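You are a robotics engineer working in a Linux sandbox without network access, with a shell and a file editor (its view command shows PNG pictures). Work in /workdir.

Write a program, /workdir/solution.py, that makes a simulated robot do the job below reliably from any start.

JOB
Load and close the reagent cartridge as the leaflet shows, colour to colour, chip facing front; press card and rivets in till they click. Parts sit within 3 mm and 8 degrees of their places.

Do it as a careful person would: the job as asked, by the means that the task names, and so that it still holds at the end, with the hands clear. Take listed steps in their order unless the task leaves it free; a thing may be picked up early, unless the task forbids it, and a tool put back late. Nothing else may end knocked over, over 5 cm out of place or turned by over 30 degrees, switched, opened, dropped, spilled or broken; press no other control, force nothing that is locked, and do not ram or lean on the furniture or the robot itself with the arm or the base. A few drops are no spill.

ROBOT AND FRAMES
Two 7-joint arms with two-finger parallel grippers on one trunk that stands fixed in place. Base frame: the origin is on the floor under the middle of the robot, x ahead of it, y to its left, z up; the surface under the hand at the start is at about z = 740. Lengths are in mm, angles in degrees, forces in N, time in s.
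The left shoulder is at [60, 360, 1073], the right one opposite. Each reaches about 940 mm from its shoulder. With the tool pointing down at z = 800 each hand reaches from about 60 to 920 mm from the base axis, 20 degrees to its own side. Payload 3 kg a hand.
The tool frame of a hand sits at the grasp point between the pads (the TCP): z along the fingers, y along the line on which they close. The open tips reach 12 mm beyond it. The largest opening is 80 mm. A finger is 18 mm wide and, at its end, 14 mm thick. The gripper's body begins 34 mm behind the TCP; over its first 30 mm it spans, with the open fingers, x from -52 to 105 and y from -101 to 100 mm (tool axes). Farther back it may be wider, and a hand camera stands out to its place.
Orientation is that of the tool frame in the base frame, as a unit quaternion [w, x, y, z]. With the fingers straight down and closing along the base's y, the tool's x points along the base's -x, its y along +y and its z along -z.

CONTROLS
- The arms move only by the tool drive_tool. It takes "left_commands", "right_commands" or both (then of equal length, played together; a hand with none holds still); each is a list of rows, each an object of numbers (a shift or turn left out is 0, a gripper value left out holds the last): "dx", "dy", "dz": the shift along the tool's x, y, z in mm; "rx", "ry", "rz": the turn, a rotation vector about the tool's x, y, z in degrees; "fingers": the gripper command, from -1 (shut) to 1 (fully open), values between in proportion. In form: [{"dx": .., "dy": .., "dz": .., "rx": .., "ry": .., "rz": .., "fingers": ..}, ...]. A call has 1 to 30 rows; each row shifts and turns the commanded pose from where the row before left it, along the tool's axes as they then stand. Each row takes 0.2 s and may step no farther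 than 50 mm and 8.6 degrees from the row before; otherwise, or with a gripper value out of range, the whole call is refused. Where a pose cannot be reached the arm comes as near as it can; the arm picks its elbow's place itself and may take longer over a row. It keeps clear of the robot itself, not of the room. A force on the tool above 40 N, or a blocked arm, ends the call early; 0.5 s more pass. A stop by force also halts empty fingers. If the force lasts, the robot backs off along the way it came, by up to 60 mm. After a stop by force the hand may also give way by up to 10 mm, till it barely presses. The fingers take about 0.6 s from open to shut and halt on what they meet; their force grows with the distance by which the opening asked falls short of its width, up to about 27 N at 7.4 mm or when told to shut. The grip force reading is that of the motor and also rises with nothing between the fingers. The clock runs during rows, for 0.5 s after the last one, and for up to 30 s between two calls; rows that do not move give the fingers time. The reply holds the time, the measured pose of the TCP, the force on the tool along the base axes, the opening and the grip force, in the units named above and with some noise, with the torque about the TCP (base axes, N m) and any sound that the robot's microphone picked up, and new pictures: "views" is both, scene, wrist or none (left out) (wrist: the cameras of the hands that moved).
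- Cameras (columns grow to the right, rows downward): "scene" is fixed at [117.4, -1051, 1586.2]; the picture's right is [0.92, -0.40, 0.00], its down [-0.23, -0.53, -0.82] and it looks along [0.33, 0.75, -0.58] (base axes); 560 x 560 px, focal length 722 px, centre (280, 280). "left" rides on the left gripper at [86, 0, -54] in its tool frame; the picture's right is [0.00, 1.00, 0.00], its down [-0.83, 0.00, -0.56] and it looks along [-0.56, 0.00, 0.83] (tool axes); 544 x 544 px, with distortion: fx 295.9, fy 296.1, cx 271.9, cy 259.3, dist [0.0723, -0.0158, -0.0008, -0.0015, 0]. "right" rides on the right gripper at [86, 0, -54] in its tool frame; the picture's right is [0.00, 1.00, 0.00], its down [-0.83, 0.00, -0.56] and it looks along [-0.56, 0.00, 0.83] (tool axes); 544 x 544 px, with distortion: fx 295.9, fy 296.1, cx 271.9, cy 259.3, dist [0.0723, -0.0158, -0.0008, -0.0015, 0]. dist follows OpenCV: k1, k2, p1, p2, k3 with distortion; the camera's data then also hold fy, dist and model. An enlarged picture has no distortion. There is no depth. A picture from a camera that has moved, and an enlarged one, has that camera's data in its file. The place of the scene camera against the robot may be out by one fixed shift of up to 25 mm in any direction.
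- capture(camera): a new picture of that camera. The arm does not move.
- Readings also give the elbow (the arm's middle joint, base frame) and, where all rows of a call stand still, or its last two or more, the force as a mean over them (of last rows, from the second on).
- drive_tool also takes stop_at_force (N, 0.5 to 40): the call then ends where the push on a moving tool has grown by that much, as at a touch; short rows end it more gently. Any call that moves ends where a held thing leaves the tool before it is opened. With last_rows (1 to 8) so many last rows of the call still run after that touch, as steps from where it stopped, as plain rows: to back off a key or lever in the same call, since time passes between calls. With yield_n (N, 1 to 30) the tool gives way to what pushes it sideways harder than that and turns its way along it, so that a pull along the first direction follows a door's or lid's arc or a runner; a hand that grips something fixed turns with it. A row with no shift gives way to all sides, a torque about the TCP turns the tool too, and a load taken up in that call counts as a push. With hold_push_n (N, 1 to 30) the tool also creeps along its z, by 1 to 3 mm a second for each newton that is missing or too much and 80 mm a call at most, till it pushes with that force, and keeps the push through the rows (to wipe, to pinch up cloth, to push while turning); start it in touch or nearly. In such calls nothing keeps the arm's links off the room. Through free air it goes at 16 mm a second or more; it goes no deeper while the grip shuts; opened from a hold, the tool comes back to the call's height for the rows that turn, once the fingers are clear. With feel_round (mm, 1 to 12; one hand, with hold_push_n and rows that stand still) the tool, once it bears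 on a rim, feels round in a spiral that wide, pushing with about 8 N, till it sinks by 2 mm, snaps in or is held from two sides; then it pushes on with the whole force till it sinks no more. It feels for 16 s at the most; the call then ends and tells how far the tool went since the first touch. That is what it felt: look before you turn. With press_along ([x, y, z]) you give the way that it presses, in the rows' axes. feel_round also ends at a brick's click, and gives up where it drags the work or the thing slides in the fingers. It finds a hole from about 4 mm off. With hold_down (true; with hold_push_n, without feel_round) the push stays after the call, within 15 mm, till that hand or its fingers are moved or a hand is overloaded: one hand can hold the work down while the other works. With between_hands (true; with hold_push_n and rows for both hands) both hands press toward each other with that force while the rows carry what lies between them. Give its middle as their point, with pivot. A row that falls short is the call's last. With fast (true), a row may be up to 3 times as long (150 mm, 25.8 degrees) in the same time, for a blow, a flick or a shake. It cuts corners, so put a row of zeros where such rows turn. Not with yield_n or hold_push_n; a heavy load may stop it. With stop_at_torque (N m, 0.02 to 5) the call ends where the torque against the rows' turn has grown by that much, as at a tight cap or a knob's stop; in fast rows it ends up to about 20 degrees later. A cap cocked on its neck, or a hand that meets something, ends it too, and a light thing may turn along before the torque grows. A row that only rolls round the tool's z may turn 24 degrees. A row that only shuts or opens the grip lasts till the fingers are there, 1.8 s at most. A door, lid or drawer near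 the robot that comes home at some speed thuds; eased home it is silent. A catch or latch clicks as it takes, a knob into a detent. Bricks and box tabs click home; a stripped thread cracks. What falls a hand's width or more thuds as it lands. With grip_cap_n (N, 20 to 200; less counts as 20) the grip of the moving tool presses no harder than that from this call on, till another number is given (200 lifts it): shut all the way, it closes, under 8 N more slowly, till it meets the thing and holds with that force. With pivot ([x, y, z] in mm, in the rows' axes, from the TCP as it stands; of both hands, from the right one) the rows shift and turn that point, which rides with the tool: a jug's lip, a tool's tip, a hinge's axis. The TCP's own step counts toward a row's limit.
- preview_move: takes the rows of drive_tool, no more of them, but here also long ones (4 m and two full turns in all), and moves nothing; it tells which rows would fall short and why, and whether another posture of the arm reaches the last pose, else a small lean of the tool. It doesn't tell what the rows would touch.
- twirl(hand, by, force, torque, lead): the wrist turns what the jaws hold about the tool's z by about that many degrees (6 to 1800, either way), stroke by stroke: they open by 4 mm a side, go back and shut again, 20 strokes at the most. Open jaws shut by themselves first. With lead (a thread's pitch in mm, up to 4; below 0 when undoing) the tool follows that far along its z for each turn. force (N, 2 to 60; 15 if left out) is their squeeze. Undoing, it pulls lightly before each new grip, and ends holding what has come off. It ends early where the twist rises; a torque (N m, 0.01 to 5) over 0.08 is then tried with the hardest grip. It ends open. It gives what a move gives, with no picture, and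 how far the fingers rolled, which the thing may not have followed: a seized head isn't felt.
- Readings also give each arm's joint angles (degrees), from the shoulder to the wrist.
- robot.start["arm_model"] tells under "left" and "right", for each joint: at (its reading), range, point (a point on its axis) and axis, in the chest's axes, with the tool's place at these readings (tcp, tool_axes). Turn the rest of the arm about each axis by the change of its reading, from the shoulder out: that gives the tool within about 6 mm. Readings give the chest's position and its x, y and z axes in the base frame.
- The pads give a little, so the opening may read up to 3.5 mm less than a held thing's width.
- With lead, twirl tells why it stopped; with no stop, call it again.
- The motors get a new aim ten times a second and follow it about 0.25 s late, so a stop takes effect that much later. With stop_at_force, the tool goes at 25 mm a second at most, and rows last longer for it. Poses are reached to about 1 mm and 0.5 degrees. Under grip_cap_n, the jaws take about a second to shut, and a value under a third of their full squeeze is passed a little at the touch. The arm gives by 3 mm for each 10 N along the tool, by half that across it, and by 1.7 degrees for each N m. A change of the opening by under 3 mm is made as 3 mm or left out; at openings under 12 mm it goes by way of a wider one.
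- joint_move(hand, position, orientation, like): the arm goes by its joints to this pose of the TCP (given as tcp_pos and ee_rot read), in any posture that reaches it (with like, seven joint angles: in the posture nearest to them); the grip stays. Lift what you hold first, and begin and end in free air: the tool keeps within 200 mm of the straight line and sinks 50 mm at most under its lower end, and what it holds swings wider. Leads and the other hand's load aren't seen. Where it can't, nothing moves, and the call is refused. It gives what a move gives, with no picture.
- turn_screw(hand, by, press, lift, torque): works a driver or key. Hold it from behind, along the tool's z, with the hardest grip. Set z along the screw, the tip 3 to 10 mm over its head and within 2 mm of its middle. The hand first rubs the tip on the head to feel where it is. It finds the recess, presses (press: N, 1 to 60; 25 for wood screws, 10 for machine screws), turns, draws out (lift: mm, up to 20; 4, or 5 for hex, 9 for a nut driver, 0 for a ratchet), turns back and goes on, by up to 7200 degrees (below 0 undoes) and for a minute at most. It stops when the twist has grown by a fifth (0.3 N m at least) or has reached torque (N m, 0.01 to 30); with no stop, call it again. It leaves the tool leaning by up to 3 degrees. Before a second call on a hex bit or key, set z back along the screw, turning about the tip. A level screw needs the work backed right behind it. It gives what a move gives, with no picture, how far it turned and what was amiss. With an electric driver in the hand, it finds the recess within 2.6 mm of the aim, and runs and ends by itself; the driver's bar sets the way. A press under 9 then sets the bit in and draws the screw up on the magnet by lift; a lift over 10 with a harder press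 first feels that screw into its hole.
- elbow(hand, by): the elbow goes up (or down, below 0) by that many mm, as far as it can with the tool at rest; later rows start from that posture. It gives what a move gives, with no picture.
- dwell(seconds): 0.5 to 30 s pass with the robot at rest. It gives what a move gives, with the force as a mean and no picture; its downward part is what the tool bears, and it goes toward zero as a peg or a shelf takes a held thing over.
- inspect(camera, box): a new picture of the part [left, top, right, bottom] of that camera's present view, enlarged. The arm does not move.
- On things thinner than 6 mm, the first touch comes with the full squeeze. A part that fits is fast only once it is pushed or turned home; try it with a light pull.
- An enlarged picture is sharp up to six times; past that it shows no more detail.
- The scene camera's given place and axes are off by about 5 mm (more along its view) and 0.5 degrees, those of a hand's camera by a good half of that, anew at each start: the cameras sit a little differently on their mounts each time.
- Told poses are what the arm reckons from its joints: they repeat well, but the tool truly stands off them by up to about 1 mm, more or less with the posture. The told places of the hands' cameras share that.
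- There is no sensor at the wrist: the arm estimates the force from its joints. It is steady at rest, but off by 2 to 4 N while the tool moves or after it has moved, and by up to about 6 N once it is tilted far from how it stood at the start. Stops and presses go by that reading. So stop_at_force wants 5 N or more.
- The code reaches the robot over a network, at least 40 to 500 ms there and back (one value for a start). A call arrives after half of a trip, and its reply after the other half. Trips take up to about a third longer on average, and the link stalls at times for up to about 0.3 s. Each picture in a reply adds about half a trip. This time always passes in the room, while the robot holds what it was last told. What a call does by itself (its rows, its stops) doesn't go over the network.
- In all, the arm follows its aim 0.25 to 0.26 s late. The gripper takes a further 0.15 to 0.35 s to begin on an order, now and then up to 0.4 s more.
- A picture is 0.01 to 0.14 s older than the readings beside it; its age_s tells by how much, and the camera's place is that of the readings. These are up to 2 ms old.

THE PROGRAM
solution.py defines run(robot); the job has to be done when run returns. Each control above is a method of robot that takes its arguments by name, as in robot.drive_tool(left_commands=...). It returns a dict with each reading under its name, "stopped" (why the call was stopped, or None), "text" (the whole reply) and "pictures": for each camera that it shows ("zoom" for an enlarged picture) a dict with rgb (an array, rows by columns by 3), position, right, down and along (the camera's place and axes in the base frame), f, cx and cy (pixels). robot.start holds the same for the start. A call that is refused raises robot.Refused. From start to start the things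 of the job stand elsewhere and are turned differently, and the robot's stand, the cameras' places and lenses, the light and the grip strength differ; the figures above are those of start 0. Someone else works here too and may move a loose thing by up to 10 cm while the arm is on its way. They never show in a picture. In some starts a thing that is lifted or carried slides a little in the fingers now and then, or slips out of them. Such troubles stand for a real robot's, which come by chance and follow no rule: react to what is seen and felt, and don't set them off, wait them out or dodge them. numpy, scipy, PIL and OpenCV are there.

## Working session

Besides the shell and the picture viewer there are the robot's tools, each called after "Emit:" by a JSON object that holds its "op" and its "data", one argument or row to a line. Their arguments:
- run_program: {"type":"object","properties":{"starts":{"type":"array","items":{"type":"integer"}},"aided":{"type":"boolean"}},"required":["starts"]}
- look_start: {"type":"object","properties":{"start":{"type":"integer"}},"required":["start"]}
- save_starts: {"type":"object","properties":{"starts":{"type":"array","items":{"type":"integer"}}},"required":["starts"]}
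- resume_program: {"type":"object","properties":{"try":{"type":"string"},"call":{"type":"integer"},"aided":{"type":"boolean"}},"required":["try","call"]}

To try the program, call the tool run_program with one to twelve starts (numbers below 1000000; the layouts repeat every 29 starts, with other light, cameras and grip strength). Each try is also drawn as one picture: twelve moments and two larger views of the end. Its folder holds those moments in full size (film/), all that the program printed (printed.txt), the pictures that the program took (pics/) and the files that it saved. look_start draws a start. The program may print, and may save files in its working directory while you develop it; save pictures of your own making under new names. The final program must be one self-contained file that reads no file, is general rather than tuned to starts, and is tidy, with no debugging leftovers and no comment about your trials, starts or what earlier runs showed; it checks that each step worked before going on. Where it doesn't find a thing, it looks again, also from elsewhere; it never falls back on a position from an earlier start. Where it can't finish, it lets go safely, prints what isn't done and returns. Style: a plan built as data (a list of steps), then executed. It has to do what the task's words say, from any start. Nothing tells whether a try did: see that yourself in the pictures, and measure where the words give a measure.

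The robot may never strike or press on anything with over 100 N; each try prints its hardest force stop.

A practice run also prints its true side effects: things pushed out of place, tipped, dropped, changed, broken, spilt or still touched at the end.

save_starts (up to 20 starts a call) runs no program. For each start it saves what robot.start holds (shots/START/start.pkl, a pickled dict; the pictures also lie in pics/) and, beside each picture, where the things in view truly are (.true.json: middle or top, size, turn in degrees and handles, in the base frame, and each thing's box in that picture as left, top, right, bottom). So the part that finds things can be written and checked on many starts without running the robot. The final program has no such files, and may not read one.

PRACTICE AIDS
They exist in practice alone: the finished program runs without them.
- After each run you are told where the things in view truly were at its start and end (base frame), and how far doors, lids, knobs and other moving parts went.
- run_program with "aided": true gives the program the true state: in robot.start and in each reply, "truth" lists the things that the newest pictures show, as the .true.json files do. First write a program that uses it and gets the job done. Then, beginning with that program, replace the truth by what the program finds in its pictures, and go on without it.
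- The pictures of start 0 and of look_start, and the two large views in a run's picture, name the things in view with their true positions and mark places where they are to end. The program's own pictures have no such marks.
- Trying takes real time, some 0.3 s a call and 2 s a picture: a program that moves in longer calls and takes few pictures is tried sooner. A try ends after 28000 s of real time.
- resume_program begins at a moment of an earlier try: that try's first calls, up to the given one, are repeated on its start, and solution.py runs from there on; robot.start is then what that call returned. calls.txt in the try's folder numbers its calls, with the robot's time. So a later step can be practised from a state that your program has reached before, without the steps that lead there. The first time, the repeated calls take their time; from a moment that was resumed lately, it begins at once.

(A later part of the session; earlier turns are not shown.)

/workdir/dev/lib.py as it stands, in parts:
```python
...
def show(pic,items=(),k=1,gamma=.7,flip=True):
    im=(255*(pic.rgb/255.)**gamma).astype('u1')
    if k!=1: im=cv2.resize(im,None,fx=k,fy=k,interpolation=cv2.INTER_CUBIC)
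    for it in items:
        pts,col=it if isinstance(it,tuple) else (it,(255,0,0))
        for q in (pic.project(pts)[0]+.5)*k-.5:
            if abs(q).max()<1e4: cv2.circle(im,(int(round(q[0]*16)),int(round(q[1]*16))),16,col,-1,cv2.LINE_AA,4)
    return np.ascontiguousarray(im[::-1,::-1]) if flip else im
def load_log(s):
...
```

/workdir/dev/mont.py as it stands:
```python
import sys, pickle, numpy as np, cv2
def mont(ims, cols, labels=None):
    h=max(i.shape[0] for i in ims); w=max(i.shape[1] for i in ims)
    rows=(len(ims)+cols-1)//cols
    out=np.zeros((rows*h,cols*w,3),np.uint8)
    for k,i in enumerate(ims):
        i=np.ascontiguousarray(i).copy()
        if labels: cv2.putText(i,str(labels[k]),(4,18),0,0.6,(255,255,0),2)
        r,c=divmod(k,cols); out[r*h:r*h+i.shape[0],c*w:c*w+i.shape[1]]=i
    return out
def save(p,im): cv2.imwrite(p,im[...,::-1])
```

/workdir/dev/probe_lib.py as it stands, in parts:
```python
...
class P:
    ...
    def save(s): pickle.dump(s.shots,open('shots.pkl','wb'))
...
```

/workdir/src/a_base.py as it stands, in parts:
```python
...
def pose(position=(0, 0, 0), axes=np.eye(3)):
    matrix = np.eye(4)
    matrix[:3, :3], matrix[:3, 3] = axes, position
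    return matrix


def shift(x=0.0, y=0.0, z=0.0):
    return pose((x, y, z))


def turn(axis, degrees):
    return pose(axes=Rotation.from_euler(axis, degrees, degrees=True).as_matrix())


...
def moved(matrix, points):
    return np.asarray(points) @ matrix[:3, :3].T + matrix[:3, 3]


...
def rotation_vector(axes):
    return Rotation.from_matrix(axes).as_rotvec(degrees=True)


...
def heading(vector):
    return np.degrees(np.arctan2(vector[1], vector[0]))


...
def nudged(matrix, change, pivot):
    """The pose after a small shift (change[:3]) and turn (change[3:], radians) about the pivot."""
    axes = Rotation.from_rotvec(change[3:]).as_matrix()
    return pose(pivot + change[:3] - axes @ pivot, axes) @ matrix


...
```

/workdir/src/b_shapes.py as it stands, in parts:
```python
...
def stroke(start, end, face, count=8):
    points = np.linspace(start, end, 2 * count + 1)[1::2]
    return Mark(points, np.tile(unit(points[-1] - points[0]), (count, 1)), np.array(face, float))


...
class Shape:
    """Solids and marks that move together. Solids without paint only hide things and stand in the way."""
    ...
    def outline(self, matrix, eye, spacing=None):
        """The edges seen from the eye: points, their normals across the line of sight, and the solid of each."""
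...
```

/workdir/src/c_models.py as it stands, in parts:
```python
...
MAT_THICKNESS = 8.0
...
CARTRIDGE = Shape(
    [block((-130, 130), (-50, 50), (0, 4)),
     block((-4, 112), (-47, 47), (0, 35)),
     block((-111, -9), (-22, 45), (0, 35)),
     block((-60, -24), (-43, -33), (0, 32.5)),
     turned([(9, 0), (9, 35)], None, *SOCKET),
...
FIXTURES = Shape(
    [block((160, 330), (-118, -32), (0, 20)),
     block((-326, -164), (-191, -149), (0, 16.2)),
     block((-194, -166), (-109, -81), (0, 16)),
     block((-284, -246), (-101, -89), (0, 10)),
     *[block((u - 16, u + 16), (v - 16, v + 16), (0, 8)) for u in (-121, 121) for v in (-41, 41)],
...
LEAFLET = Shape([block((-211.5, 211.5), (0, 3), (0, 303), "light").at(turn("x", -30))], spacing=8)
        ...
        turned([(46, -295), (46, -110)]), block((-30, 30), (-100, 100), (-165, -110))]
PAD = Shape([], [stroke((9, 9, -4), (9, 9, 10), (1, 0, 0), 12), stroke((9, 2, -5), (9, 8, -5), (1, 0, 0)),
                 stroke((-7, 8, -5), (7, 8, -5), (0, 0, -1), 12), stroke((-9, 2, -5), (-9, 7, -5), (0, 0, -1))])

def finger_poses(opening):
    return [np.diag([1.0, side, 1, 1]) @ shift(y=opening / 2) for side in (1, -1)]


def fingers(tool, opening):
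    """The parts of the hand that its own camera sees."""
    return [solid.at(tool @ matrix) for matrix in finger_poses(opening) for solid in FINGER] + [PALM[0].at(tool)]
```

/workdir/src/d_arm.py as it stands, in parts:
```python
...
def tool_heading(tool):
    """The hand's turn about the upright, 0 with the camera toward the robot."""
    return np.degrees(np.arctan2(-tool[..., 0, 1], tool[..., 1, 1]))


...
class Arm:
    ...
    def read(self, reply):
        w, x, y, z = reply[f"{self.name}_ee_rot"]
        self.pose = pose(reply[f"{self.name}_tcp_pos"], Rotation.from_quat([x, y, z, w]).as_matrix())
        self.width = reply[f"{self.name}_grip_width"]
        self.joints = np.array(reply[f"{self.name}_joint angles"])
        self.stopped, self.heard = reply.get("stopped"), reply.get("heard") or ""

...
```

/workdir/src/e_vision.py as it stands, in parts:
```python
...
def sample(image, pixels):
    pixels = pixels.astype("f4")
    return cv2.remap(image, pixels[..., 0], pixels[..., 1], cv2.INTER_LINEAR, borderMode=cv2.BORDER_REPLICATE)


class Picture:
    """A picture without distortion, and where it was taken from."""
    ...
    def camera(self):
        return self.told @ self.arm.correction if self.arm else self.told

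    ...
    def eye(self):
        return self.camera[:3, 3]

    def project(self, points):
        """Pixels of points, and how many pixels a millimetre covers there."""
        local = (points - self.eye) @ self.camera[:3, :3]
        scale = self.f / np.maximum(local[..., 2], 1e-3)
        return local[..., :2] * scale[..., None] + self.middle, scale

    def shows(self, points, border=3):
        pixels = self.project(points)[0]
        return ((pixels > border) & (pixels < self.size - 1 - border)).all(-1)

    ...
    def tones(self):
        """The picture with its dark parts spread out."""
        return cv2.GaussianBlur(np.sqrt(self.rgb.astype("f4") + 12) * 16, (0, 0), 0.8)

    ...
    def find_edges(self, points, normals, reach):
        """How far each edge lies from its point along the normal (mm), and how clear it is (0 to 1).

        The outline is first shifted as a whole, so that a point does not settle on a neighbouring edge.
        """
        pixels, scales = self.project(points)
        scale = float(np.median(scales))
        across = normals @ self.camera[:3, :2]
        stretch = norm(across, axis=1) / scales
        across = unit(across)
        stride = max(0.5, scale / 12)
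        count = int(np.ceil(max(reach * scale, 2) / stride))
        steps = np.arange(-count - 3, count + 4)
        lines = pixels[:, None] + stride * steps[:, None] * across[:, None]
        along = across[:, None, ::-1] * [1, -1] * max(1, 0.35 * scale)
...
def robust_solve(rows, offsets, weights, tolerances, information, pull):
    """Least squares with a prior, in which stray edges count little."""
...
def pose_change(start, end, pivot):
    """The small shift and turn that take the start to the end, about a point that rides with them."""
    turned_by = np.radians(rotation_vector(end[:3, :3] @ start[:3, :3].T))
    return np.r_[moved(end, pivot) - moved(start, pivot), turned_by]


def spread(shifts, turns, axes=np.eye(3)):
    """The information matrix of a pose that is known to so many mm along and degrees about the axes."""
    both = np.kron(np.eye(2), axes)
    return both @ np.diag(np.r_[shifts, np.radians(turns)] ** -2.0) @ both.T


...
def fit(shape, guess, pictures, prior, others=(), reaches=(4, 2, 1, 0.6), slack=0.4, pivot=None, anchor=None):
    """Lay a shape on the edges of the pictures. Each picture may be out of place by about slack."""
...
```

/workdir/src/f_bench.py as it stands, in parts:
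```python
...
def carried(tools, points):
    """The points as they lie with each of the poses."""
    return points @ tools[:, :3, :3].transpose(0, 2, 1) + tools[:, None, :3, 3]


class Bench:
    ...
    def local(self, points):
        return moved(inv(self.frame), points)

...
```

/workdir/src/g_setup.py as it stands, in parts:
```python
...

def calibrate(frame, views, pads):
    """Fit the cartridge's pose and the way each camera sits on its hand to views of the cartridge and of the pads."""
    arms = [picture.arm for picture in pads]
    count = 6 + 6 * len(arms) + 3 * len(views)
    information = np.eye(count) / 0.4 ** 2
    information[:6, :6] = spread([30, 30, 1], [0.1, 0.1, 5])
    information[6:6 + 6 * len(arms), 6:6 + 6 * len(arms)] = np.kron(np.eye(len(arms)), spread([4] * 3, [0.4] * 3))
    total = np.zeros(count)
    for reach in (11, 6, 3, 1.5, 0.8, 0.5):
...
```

```bash
cd /workdir && python3 - <<'E'
p='src/g_setup.py'; s=open(p).read()
s=s[:s.index('def calibrate')]+'''def calibrate(arm, shape, frame, views, pads):
    """Fit the way the camera sits on the hand to a picture of the pads and views of a shape near that pose.

    Gives the shape's pose and the share of the edges that agree with it.
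    """
    count = 12 + 3 * len(views)
    information, total = np.eye(count) / 0.4 ** 2, np.zeros(count)
    information[:6, :6], information[6:12, 6:12] = spread([30, 30, 1], [0.1, 0.1, 5]), spread([4] * 3, [0.4] * 3)
    for reach in (11, 6, 3, 1.5, 0.8, 0.5):
        pieces = []
        for index, picture in enumerate(views + pads):
            if picture in views:
                drift = slice(12 + 3 * index, 15 + 3 * index)
                points, normals, _ = picture.outline(shape, shift(*total[drift]) @ frame, [])
                rows = np.zeros((len(points), count))
                rows[:, :3] = rows[:, drift] = normals
                rows[:, 3:6] = np.cross(points - frame[:3, 3], normals)
            else:
                sides = [PAD.outline(picture.tool @ matrix, picture.eye) for matrix in finger_poses(picture.opening)]
                points, normals, _ = map(np.concatenate, zip(*sides))
                rows = np.zeros((len(points), count))
            axes = picture.camera[:3, :3]
            rows[:, 6:12] = -np.c_[normals @ axes, np.cross(points - picture.eye, normals) @ axes]
            pieces.append((rows, *picture.find_edges(points, normals, reach if picture in views else min(reach, 6))))
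        rows, offsets, clear = map(np.concatenate, zip(*pieces))
        tolerance = 0.15 + reach / 8
        change = robust_solve(rows, offsets, clear, tolerance, information, -information @ total)
        frame, total = nudged(frame, change[:6], frame[:3, 3]), total + change
        arm.correction = arm.correction @ nudged(np.eye(4), change[6:12], np.zeros(3))
    return frame, float(np.mean(clear * np.exp(-0.5 * ((rows @ change - offsets) / tolerance) ** 2)))
'''
open(p,'w').write(s)
E
cat > tmp/p.py <<'E'
exec(open('dev/lib.py').read())
STARTS=[1,2,4,5,8,11,14,16,18,20,23,28]
out=[];ims=[]
for s in STARTS:
    b,P=load_log(s)
    for a in b.arms:
        V=[p for p in P['cal'] if p.arm is a]
        if len(V)<3: continue
        F,ag=calibrate(a,CARTRIDGE,b.frame,V,[])
        pad=[p for p in P['pad'] if p.arm is a][0]
        M=a.mount@a.correction
        print(s,a.name,'%.2f'%ag,F[:3,3],'%.2f'%heading(F[:3,0]),M[:3,3],rotation_vector(a.correction[:3,:3]))
        out.append((s,a.name,pad.rgb,pad.f,pad.middle,inv(pad.tool)@pad.camera,pad.opening))
        pts=np.concatenate([PAD.outline(pad.tool@m,pad.eye)[0] for m in finger_poses(pad.opening)])
        ims.append(show(pad,[pts],gamma=.5)[120:420])
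pickle.dump(out,open('tmp/pads.pkl','wb'))
save('tmp/a.png',mont(ims[:12],3))
E
python3 tmp/p.py
```

```text
1 left 0.94 [686.17 -64.99 748.09] -94.63 [ 85.53   2.65 -53.12] [0.19 0.22 0.08]
1 right 0.96 [686.44 -66.05 748.13] -94.92 [ 82.03   0.18 -52.83] [-0.07 -0.03 -0.06]
2 left 0.84 [ 680.11 -129.78  748.06] -90.87 [ 84.75  -2.   -53.78] [0.01 0.05 0.05]
2 right 0.81 [ 680.95 -130.52  748.02] -90.90 [ 88.51  -1.31 -54.64] [0.   0.11 0.06]
4 right 0.89 [ 681.07 -163.64  747.92] -95.45 [ 88.09  -0.37 -56.18] [ 0.13 -0.27 -0.19]
5 left 0.95 [707.29 -38.61 748.04] -93.04 [ 84.16   1.13 -54.33] [-0.19  0.13  0.06]
5 right 0.91 [707.1  -39.57 747.49] -92.91 [ 88.53   0.22 -61.82] [-0.04  0.26  0.16]
8 right 0.74 [ 650.37 -461.81  747.84] -92.64 [ 88.66   1.56 -57.22] [-0.05  0.25  0.13]
11 left 0.91 [693.88 168.55 748.16] -92.46 [ 86.2   -0.33 -52.21] [0.1  0.14 0.09]
14 left 0.89 [710.29  -3.99 747.92] -87.87 [ 87.16  -0.38 -56.3 ] [ 0.07 -0.11 -0.07]
14 right 0.81 [710.36  -3.55 747.92] -87.34 [ 89.77  -1.08 -55.95] [ 0.3  -0.04 -0.01]
16 right 0.95 [ 667.45 -209.65  747.89] -96.24 [ 84.64  -1.82 -56.81] [0.02 0.07 0.06]
18 left 0.82 [678.8  -21.63 748.1 ] -92.32 [ 89.8    5.01 -53.09] [-0.12  0.14 -0.01]
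18 right 0.92 [678.97 -23.05 748.03] -92.39 [ 84.82  -0.23 -54.33] [-0.29  0.1   0.06]
20 left 0.85 [672.89   2.05 748.15] -87.46 [ 86.19  -2.76 -52.38] [ 0.09 -0.11 -0.02]
20 right 0.95 [672.36   1.36 747.85] -87.69 [ 87.33  -0.59 -57.01] [-0.09  0.29  0.21]
23 left 0.93 [668.59 -33.76 748.16] -90.62 [ 82.15   0.64 -52.23] [-0.2   0.01 -0.03]
23 right 0.85 [668.69 -33.81 747.96] -91.01 [ 88.5   -1.81 -55.66] [ 0.14 -0.01 -0.  ]
28 right 0.90 [ 670.45 -438.41  748.15] -89.32 [ 83.67   3.06 -52.86] [0.05 0.2  0.07]
```

View /workdir/tmp/a.png

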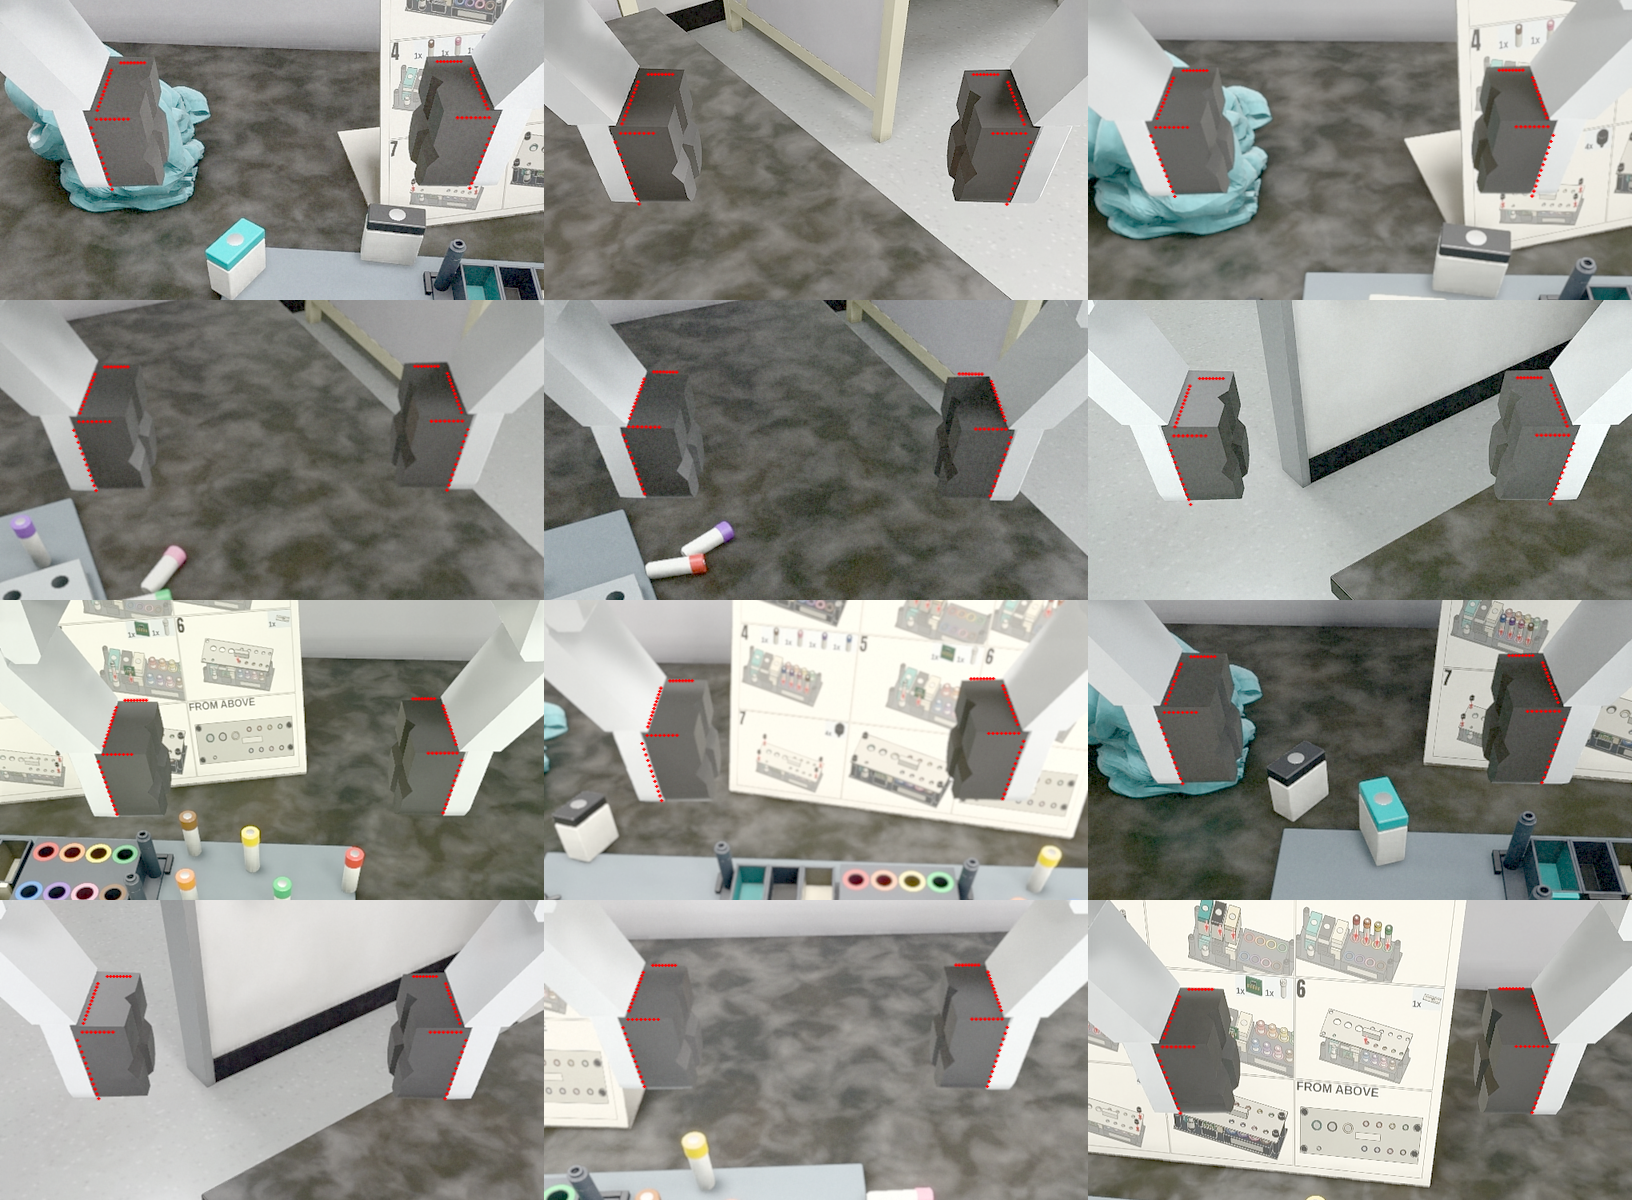

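```bash
cd /workdir && cat > tmp/p.py <<'E'
exec(open('dev/lib.py').read())
out=pickle.load(open('tmp/pads.pkl','rb'))
pics=[]
for s,n,rgb,f,mid,cam,op in out:
    p=Picture(dict(rgb=rgb,f=f,cx=mid[0],cy=mid[1],position=cam[:3,3],right=cam[:3,0],down=cam[:3,1],along=cam[:3,2])); p.opening=op; pics.append(p)
def pad(g):
    a,b,c,b2,t,a2=g
    return Shape([],[stroke((a,b,-3),(a,b,8),(1,0,0),12),stroke((a,2,-c),(a,8,-c),(1,0,0)),stroke((-6,b2,-c),(6,b2,-c),(0,0,-1),12),stroke((-a,2,-c),(-a,7,-c),(0,0,-1)),stroke((a,9.5,t),(a,12.5,t),(1,0,0),4),stroke((a,a2,-3),(a,a2,8),(1,0,0),6)])
def pts(g,p):
    o=[pad(g).outline(m,p.eye) for m in finger_poses(p.opening)]
    return np.concatenate([x[0] for x in o]),np.concatenate([x[1] for x in o])
g=np.array([9,9,5,8,10,14.]); N=len(pics); tot=np.zeros(6+6*N)
info=np.zeros((len(tot),)*2); info[:6,:6]=np.eye(6)/4; info[6:,6:]=np.kron(np.eye(N),spread([1]*3,[.1]*3))
for reach in (3,2,1.5,1,.6,.5,.5):
    R=[]
    for i,p in enumerate(pics):
        X,n=pts(g,p); off,cl=p.find_edges(X,n,reach); rows=np.zeros((len(X),len(tot)))
        for k in range(6): rows[:,k]=((pts(g+np.eye(6)[k]*.01,p)[0]-X)/.01*n).sum(1)
        ax=p.camera[:3,:3]; rows[:,6+6*i:12+6*i]=-np.c_[n@ax,np.cross(X-p.eye,n)@ax]; R.append((rows,off,cl))
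    rows,off,cl=map(np.concatenate,zip(*R)); ch=robust_solve(rows,off,cl,.1+reach/8,info,-info@tot); tot+=ch; g+=ch[:6]
    for i,p in enumerate(pics): p.told=p.told@nudged(np.eye(4),ch[6+6*i:12+6*i],np.zeros(3))
    print(g,np.median(abs(rows@ch-off)))
print(np.c_[tot[6:].reshape(-1,6)[:,:3],np.degrees(tot[6:].reshape(-1,6)[:,3:])].std(0)); print(np.mean([p.eye for p in pics],0),np.std([p.eye for p in pics],0))
save('tmp/a.png',mont([show(p,[pts(g,p)[0]],gamma=.5,k=2)[280:720] for p in pics[:4]],2))
E
python3 tmp/p.py
```

```text
[ 8.79  9.29  5.66  8.19  9.52 14.22] 0.049666023697623615
[ 8.79  9.29  5.65  8.19  9.52 14.22] 0.042106317572143365
[ 8.79  9.29  5.65  8.19  9.52 14.22] 0.038738042799379285
[ 8.79  9.29  5.65  8.19  9.53 14.24] 0.036020212616306446
[ 8.78  9.29  5.65  8.19  9.53 14.24] 0.03245659183275828
[ 8.78  9.29  5.65  8.19  9.53 14.24] 0.03165545823254168
[ 8.78  9.29  5.65  8.19  9.53 14.24] 0.03194333012132866
[0.18 0.34 0.54 0.01 0.02 0.04]
[ 86.33   0.15 -54.87] [2.4  1.96 2.68]
```

```bash
cd /workdir && python3 - <<'E'
p='src/c_models.py'; s=open(p).read()
i=s.index('PAD = Shape'); j=s.index('def finger_poses')
s=s[:i]+'''PAD = Shape([], [stroke((8.8, 9.3, -3), (8.8, 9.3, 8), (1, 0, 0), 12),
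                 stroke((8.8, 2, -5.65), (8.8, 8, -5.65), (1, 0, 0)),
                 stroke((-6, 8.2, -5.65), (6, 8.2, -5.65), (0, 0, -1), 12),
                 stroke((-8.8, 2, -5.65), (-8.8, 7, -5.65), (0, 0, -1))])


'''+s[j:]
open(p,'w').write(s)
E
cat >> src/g_setup.py <<'E'


def find_leaflet(bench, pictures):
    """The leaflet's pose: where its lower rim is brightest against what lies around it. None if it is not seen."""
    rim = np.array([(x, 0, 0, -1) for x in range(-200, 201, 20)]
                   + [(211.5 * side, z, side, 0) for side in (-1, 1) for z in range(20, 160, 15)], float)
    sides = [moved(turn("x", -30), np.insert(rim[:, :2] + step * rim[:, 2:], 1, 0, axis=1)) for step in (-9, 9)]
    places = itertools.product(range(-250, 251, 12), range(88, 260, 7), range(-24, 25, 3))
    poses = np.array([bench.frame @ shift(u, v, -MAT_THICKNESS) @ turn("z", yaw) for u, v, yaw in places])
    inside, outside = (carried(poses, points) for points in sides)
    contrast, views = np.zeros((2, *inside.shape[:2]))
    for picture in pictures:
        if picture.shows(inside[::50]).any():
            grey = cv2.blur(picture.tones.mean(2), (5, 5))
            light, dark = (sample(grey, picture.project(points)[0]) for points in (inside, outside))
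            seen = picture.shows(inside) & picture.shows(outside)
            contrast += seen * np.clip((light - dark) / 70, -0.3, 1)
            views += seen
    scores = (contrast / (views + 0.5)).mean(1)
    if scores.max() > 0.2:
        prior = spread([15, 15, 0.5], [0.1, 0.1, 3])
        return fit(LEAFLET, poses[scores.argmax()], pictures, prior, reaches=(12, 6, 3), slack=1, pivot=np.zeros(3)).pose
    return None
E
cat > tmp/p.py <<'E'
exec(open('dev/lib.py').read())
STARTS=[0,1,2,4,5,8,11,14,16,18,20,23,28]
ims=[]
for s in STARTS:
    b,P=load_log(s); res={}
    for a in b.arms:
        V=[p for p in P['cal'] if p.arm is a]; pad=[p for p in P['pad'] if p.arm is a]
        if len(V)>=3: F,ag=calibrate(a,CARTRIDGE,b.frame,V,pad); res[a.name]=(F,ag)
    F=max(res.values(),key=lambda r:r[1])[0]; b.frame=F
    for a in b.arms:
        if a.name not in res:
            V=[p for p in P['survey'] if p.arm is a]; pad=[p for p in P['pad'] if p.arm is a]
            res[a.name]=calibrate(a,FIXTURES,b.frame,V,pad)
    st=[Picture(b.robot.start['pictures'][a.name],a) for a in b.arms]
    for p in st: p.fingers=fingers(p.tool,80)
    t=time.time(); Lf=find_leaflet(b,st+P['cal']+P['survey']); 
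    print(s,{k:(round(v[1],2),b.local(v[0][:3,3])) for k,v in res.items()},b.local(Lf[:3,3]),round(heading((inv(F)@Lf)[:3,0]),1),round(time.time()-t,1))
    pickle.dump((F,Lf,[a.correction for a in b.arms]),open(f'tmp/cal{s}.pkl','wb'))
    p=max(st,key=lambda p:len(p.outline(LEAFLET,Lf,[])[0])); ims.append(cv2.resize(show(p,[p.outline(LEAFLET,Lf,[])[0]]),(400,400),interpolation=cv2.INTER_AREA))
save('tmp/a.png',mont(ims,5))
E
python3 tmp/p.py
```

```text
0 {'left': (0.68, array([ 2.15, -0.84, -1.34])), 'right': (0.91, array([0., 0., 0.]))} [ 94.   124.44  -7.32] 5.3 5.1
1 {'left': (0.93, array([-0.93, -0.35, -0.07])), 'right': (0.96, array([ 0., -0.,  0.]))} [ 25.42 176.57  -7.47] 14.9 5.5
2 {'left': (0.84, array([ 0., -0., -0.])), 'right': (0.82, array([ 0.74,  0.85, -0.19]))} [ 10.32 166.9   -7.36] 15.7 4.1
numpy/_core/fromnumeric.py:3860: RuntimeWarning: Mean of empty slice.
  return _methods._mean(a, axis=axis, dtype=dtype,
numpy/_core/_methods.py:144: RuntimeWarning: invalid value encountered in scalar divide
  ret = ret.dtype.type(ret / rcount)
Traceback (most recent call last):
  File "/workdir/tmp/p.py", line 13, in <module>
    res[a.name]=calibrate(a,FIXTURES,b.frame,V,pad)
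                ~~~~~~~~~^^^^^^^^^^^^^^^^^^^^^^^^^^
  File "/workdir/src/g_setup.py", line 68, in calibrate
    pieces.append((rows, *picture.find_edges(points, normals, reach if picture in views else min(reach, 6))))
                          ~~~~~~~~~~~~~~~~~~^^^^^^^^^^^^^^^^^^^^^^^^^^^^^^^^^^^^^^^^^^^^^^^^^^^^^^^^^^^^^^^
  File "/workdir/src/e_vision.py", line 69, in find_edges
    count = int(np.ceil(max(reach * scale, 2) / stride))
ValueError: cannot convert float NaN to integer
```

```bash
cd /workdir && python3 - <<'E'
p='src/e_vision.py'; s=open(p).read()
s=s.replace('''        pixels, scales = self.project(points)
        scale = float''','''        if not len(points):
            return np.zeros((2, 0))
        pixels, scales = self.project(points)
        scale = float''')
open(p,'w').write(s)
p='src/g_setup.py'; s=open(p).read()
s=s.replace('''                sides = [PAD.outline(picture.tool @ matrix, picture.eye) for matrix in finger_poses(picture.opening)]
                points, normals, _ = map(np.concatenate, zip(*sides))
''','''                sides = [PAD.outline(picture.tool @ matrix, picture.eye) for matrix in finger_poses(picture.opening)]
                points, normals, _ = map(np.concatenate, zip(*sides))
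''')
open(p,'w').write(s)
E
sed -i 's/if len(V)>=3: F,ag=calibrate(a,CARTRIDGE,b.frame,V,pad)/if len(V)>=3: F,ag=calibrate(a,CARTRIDGE,b.frame,V,pad if s else [])/' tmp/p.py; cp tmp/p.py dev/calall.py; python3 tmp/p.py
```

```text
0 {'left': (0.69, array([ 2.16, -0.84, -0.18])), 'right': (0.91, array([ 0.,  0., -0.]))} [ 94.03 124.21  -7.46] 5.2 4.3
1 {'left': (0.93, array([-0.93, -0.35, -0.07])), 'right': (0.96, array([ 0., -0.,  0.]))} [ 25.42 176.57  -7.47] 14.9 4.3
2 {'left': (0.84, array([ 0., -0., -0.])), 'right': (0.82, array([ 0.74,  0.85, -0.19]))} [ 10.32 166.9   -7.36] 15.7 3.9
4 {'right': (0.89, array([-0.,  0.,  0.])), 'left': (0.93, array([-1.8 ,  0.41,  0.18]))} [ 15.49 130.37  -7.53] 0.1 4.1
5 {'left': (0.95, array([0., 0., 0.])), 'right': (0.91, array([ 0.94, -0.1 ,  0.89]))} [ 79.75 181.49  -7.39] 11.3 4.1
8 {'right': (0.75, array([ 0.,  0., -0.])), 'left': (0.91, array([ 0.,  0., -0.]))} [ 58.86 173.82  -7.76] -9.4 4.4
11 {'left': (0.91, array([0., 0., 0.])), 'right': (0.86, array([0.21, 0.09, 0.52]))} [ 12.19 180.81  -7.84] -5.7 3.8
14 {'left': (0.9, array([0., 0., 0.])), 'right': (0.81, array([-0.46,  0.07,  1.01]))} [-90.67 164.02  -7.73] -4.6 4.1
16 {'right': (0.95, array([-0.,  0.,  0.])), 'left': (0.61, array([-0.,  0.,  0.]))} [ 54.61 144.58  -7.29] -1.5 3.9
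18 {'left': (0.82, array([-1.48, -0.13,  0.44])), 'right': (0.92, array([-0.,  0.,  0.]))} [ 22.99 144.95  -7.12] 6.1 4.0
20 {'left': (0.86, array([-0.69,  0.42,  0.45])), 'right': (0.95, array([0., 0., 0.]))} [-92.77 157.38  -7.37] -4.5 4.2
23 {'left': (0.93, array([ 0.,  0., -0.])), 'right': (0.85, array([0.11, 0.08, 0.33]))} [ 33.96 181.75  -7.79] 2.4 4.0
28 {'right': (0.9, array([0., 0., 0.])), 'left': (0.96, array([0., 0., 0.]))} [ 32.55 167.28  -7.52] 14.0 3.7
```

View /workdir/tmp/a.png

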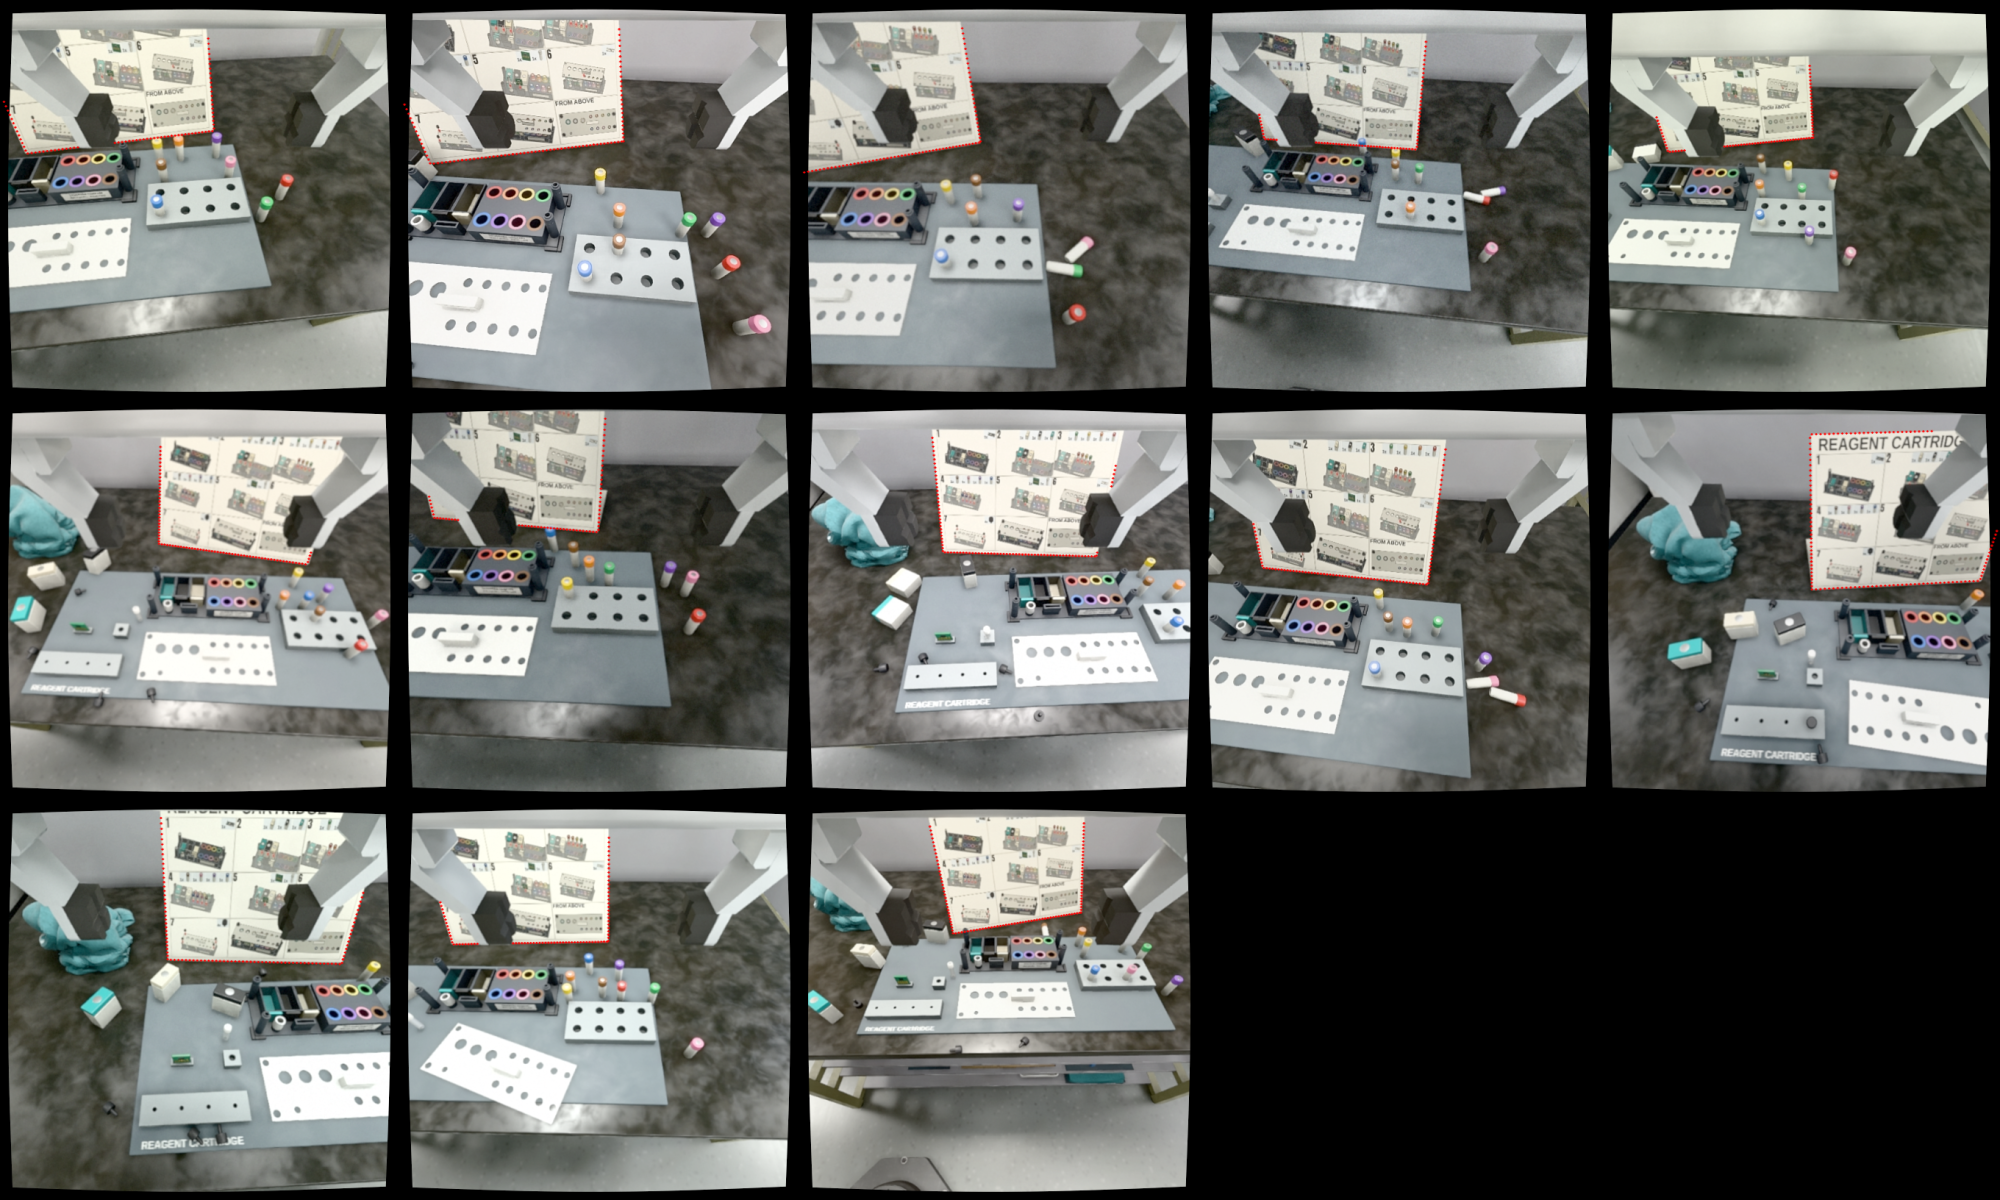

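```bash
cd /workdir && cat >> dev/lib.py <<'E'
def load_cal(s):
    b,P=load_log(s); b.frame,b.leaflet,C=pickle.load(open(f'/workdir/tmp/cal{s}.pkl','rb'))
    for a,c in zip(b.arms,C): a.correction=c
    return b,P
E
cat > tmp/p.py <<'E'
exec(open('dev/lib.py').read())
for s in (0,8,14):
    b,P=load_cal(s)
    for p in P['cal']:
        f=fit(CARTRIDGE,b.frame,[p],spread([3,3,3],[1,1,1]),slack=.01,pivot=np.array([30,0,35.])); d=pose_change(b.frame,f.pose,np.array([30,0,35.]))
        print(s,p.arm.name,round(tool_heading(p.tool)),d[:3],np.degrees(d[3:]),f.found, 'pad' ,(p.arm.correction)[:3,3])
E
python3 tmp/p.py
```

```text
0 right 105 [ 0.03  0.08 -0.  ] [-0.08  0.06  0.01] [0.96] pad [1.27 1.08 0.06]
0 right 25 [-0.09 -0.08 -0.16] [-0.02 -0.02 -0.01] [0.96] pad [1.27 1.08 0.06]
0 right -55 [ 0.08 -0.01  0.06] [-0.06  0.04 -0.01] [0.95] pad [1.27 1.08 0.06]
0 left -114 [-1.6  -1.66 -0.1 ] [-0.03  0.03 -0.43] [0.98] pad [-5.38  0.46 -2.88]
0 left -34 [ 0.74 -2.2  -0.17] [-0.06  0.07 -0.41] [0.98] pad [-5.38  0.46 -2.88]
0 left 46 [ 1.81  0.08 -0.22] [-0.16 -0.09 -0.42] [0.97] pad [-5.38  0.46 -2.88]
8 right 69 [-0.06 -0.1  -0.11] [ 0.1  -0.28 -0.03] [0.88] pad [ 3.24 -0.04 -3.9 ]
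8 right -10 [-0.07 -0.08  0.03] [-0.05 -0.09  0.  ] [0.86] pad [ 3.24 -0.04 -3.9 ]
8 right -90 [ 0.14  0.1  -0.24] [-0.07  0.05  0.02] [0.85] pad [ 3.24 -0.04 -3.9 ]
14 right 108 [0.32 0.51 1.17] [-0.01 -0.07  0.38] [0.9] pad [-0.16 -1.2  -3.15]
14 right 29 [0.3  0.49 0.99] [ 0.03 -0.04  0.41] [0.9] pad [-0.16 -1.2  -3.15]
14 right -51 [0.17 0.46 0.79] [-0.14  0.06  0.36] [0.89] pad [-0.16 -1.2  -3.15]
14 left -109 [-0.23  0.03 -0.33] [ 0.01 -0.04  0.04] [0.95] pad [-0.21 -0.35 -1.47]
14 left -29 [ 0.2  -0.19 -0.1 ] [ 0.05 -0.03 -0.02] [0.95] pad [-0.21 -0.35 -1.47]
14 left 51 [0.02 0.07 0.19] [ 0.06 -0.09  0.01] [0.96] pad [-0.21 -0.35 -1.47]
```

```bash
cd /workdir && cat > tmp/p.py <<'E'
exec(open('dev/lib.py').read())
_rs=robust_solve
def robust_solve(*a):
    c=_rs(*a); print(len(a[0]),c[:3],np.degrees(c[5]).round(2),c[6:9],np.degrees(c[9:12]),c[12:],np.median(abs(a[0]@c-a[1])).round(2)); return c
b,P=load_log(0); a=b.arms[0]
V=[p for p in P['cal'] if p.arm is a]
F,ag=calibrate(a,CARTRIDGE,b.frame,V,[])
save('tmp/a.png',mont([show(p,[p.outline(CARTRIDGE,F,[])[0]]) for p in V],3))
E
python3 tmp/p.py
```

```text
1125 [ 2.54  1.29 -0.06] -0.39 [-3.91  0.6  -0.75] [-0.    0.01  0.06] [ 0.37  0.16 -0.19 -0.25 -0.54  0.16 -0.12  0.39  0.02] 1.38
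1134 [ 1.56  0.71 -0.12] -0.3 [-0.38 -0.56 -1.95] [ 0.07 -0.06 -0.01] [-0.96  0.33  0.04  1.46  0.55  0.12 -0.5  -0.88 -0.17] 0.38
1146 [ 0.08 -0.02 -0.02] -0.1 [-0.71  0.38 -0.12] [0.07 0.11 0.09] [-0.15  0.03  0.08  0.21  0.12 -0.05 -0.06 -0.15 -0.03] 0.08
1146 [ 0.02 -0.01 -0.01] -0.02 [-0.22  0.08 -0.06] [0.01 0.04 0.03] [-0.02  0.02  0.09  0.05 -0.01 -0.04 -0.03 -0.01 -0.05] 0.06
1146 [-0.01 -0.    0.  ] -0.0 [-0.1  -0.03  0.02] [-0.01  0.02  0.01] [-0.    0.02  0.02  0.03 -0.02 -0.04 -0.02 -0.    0.02] 0.05
1147 [ 0. -0.  0.] -0.0 [-0.04 -0.02 -0.  ] [-0.    0.01  0.01] [-0.    0.01  0.02  0.01 -0.01 -0.01 -0.01 -0.   -0.01] 0.05
```

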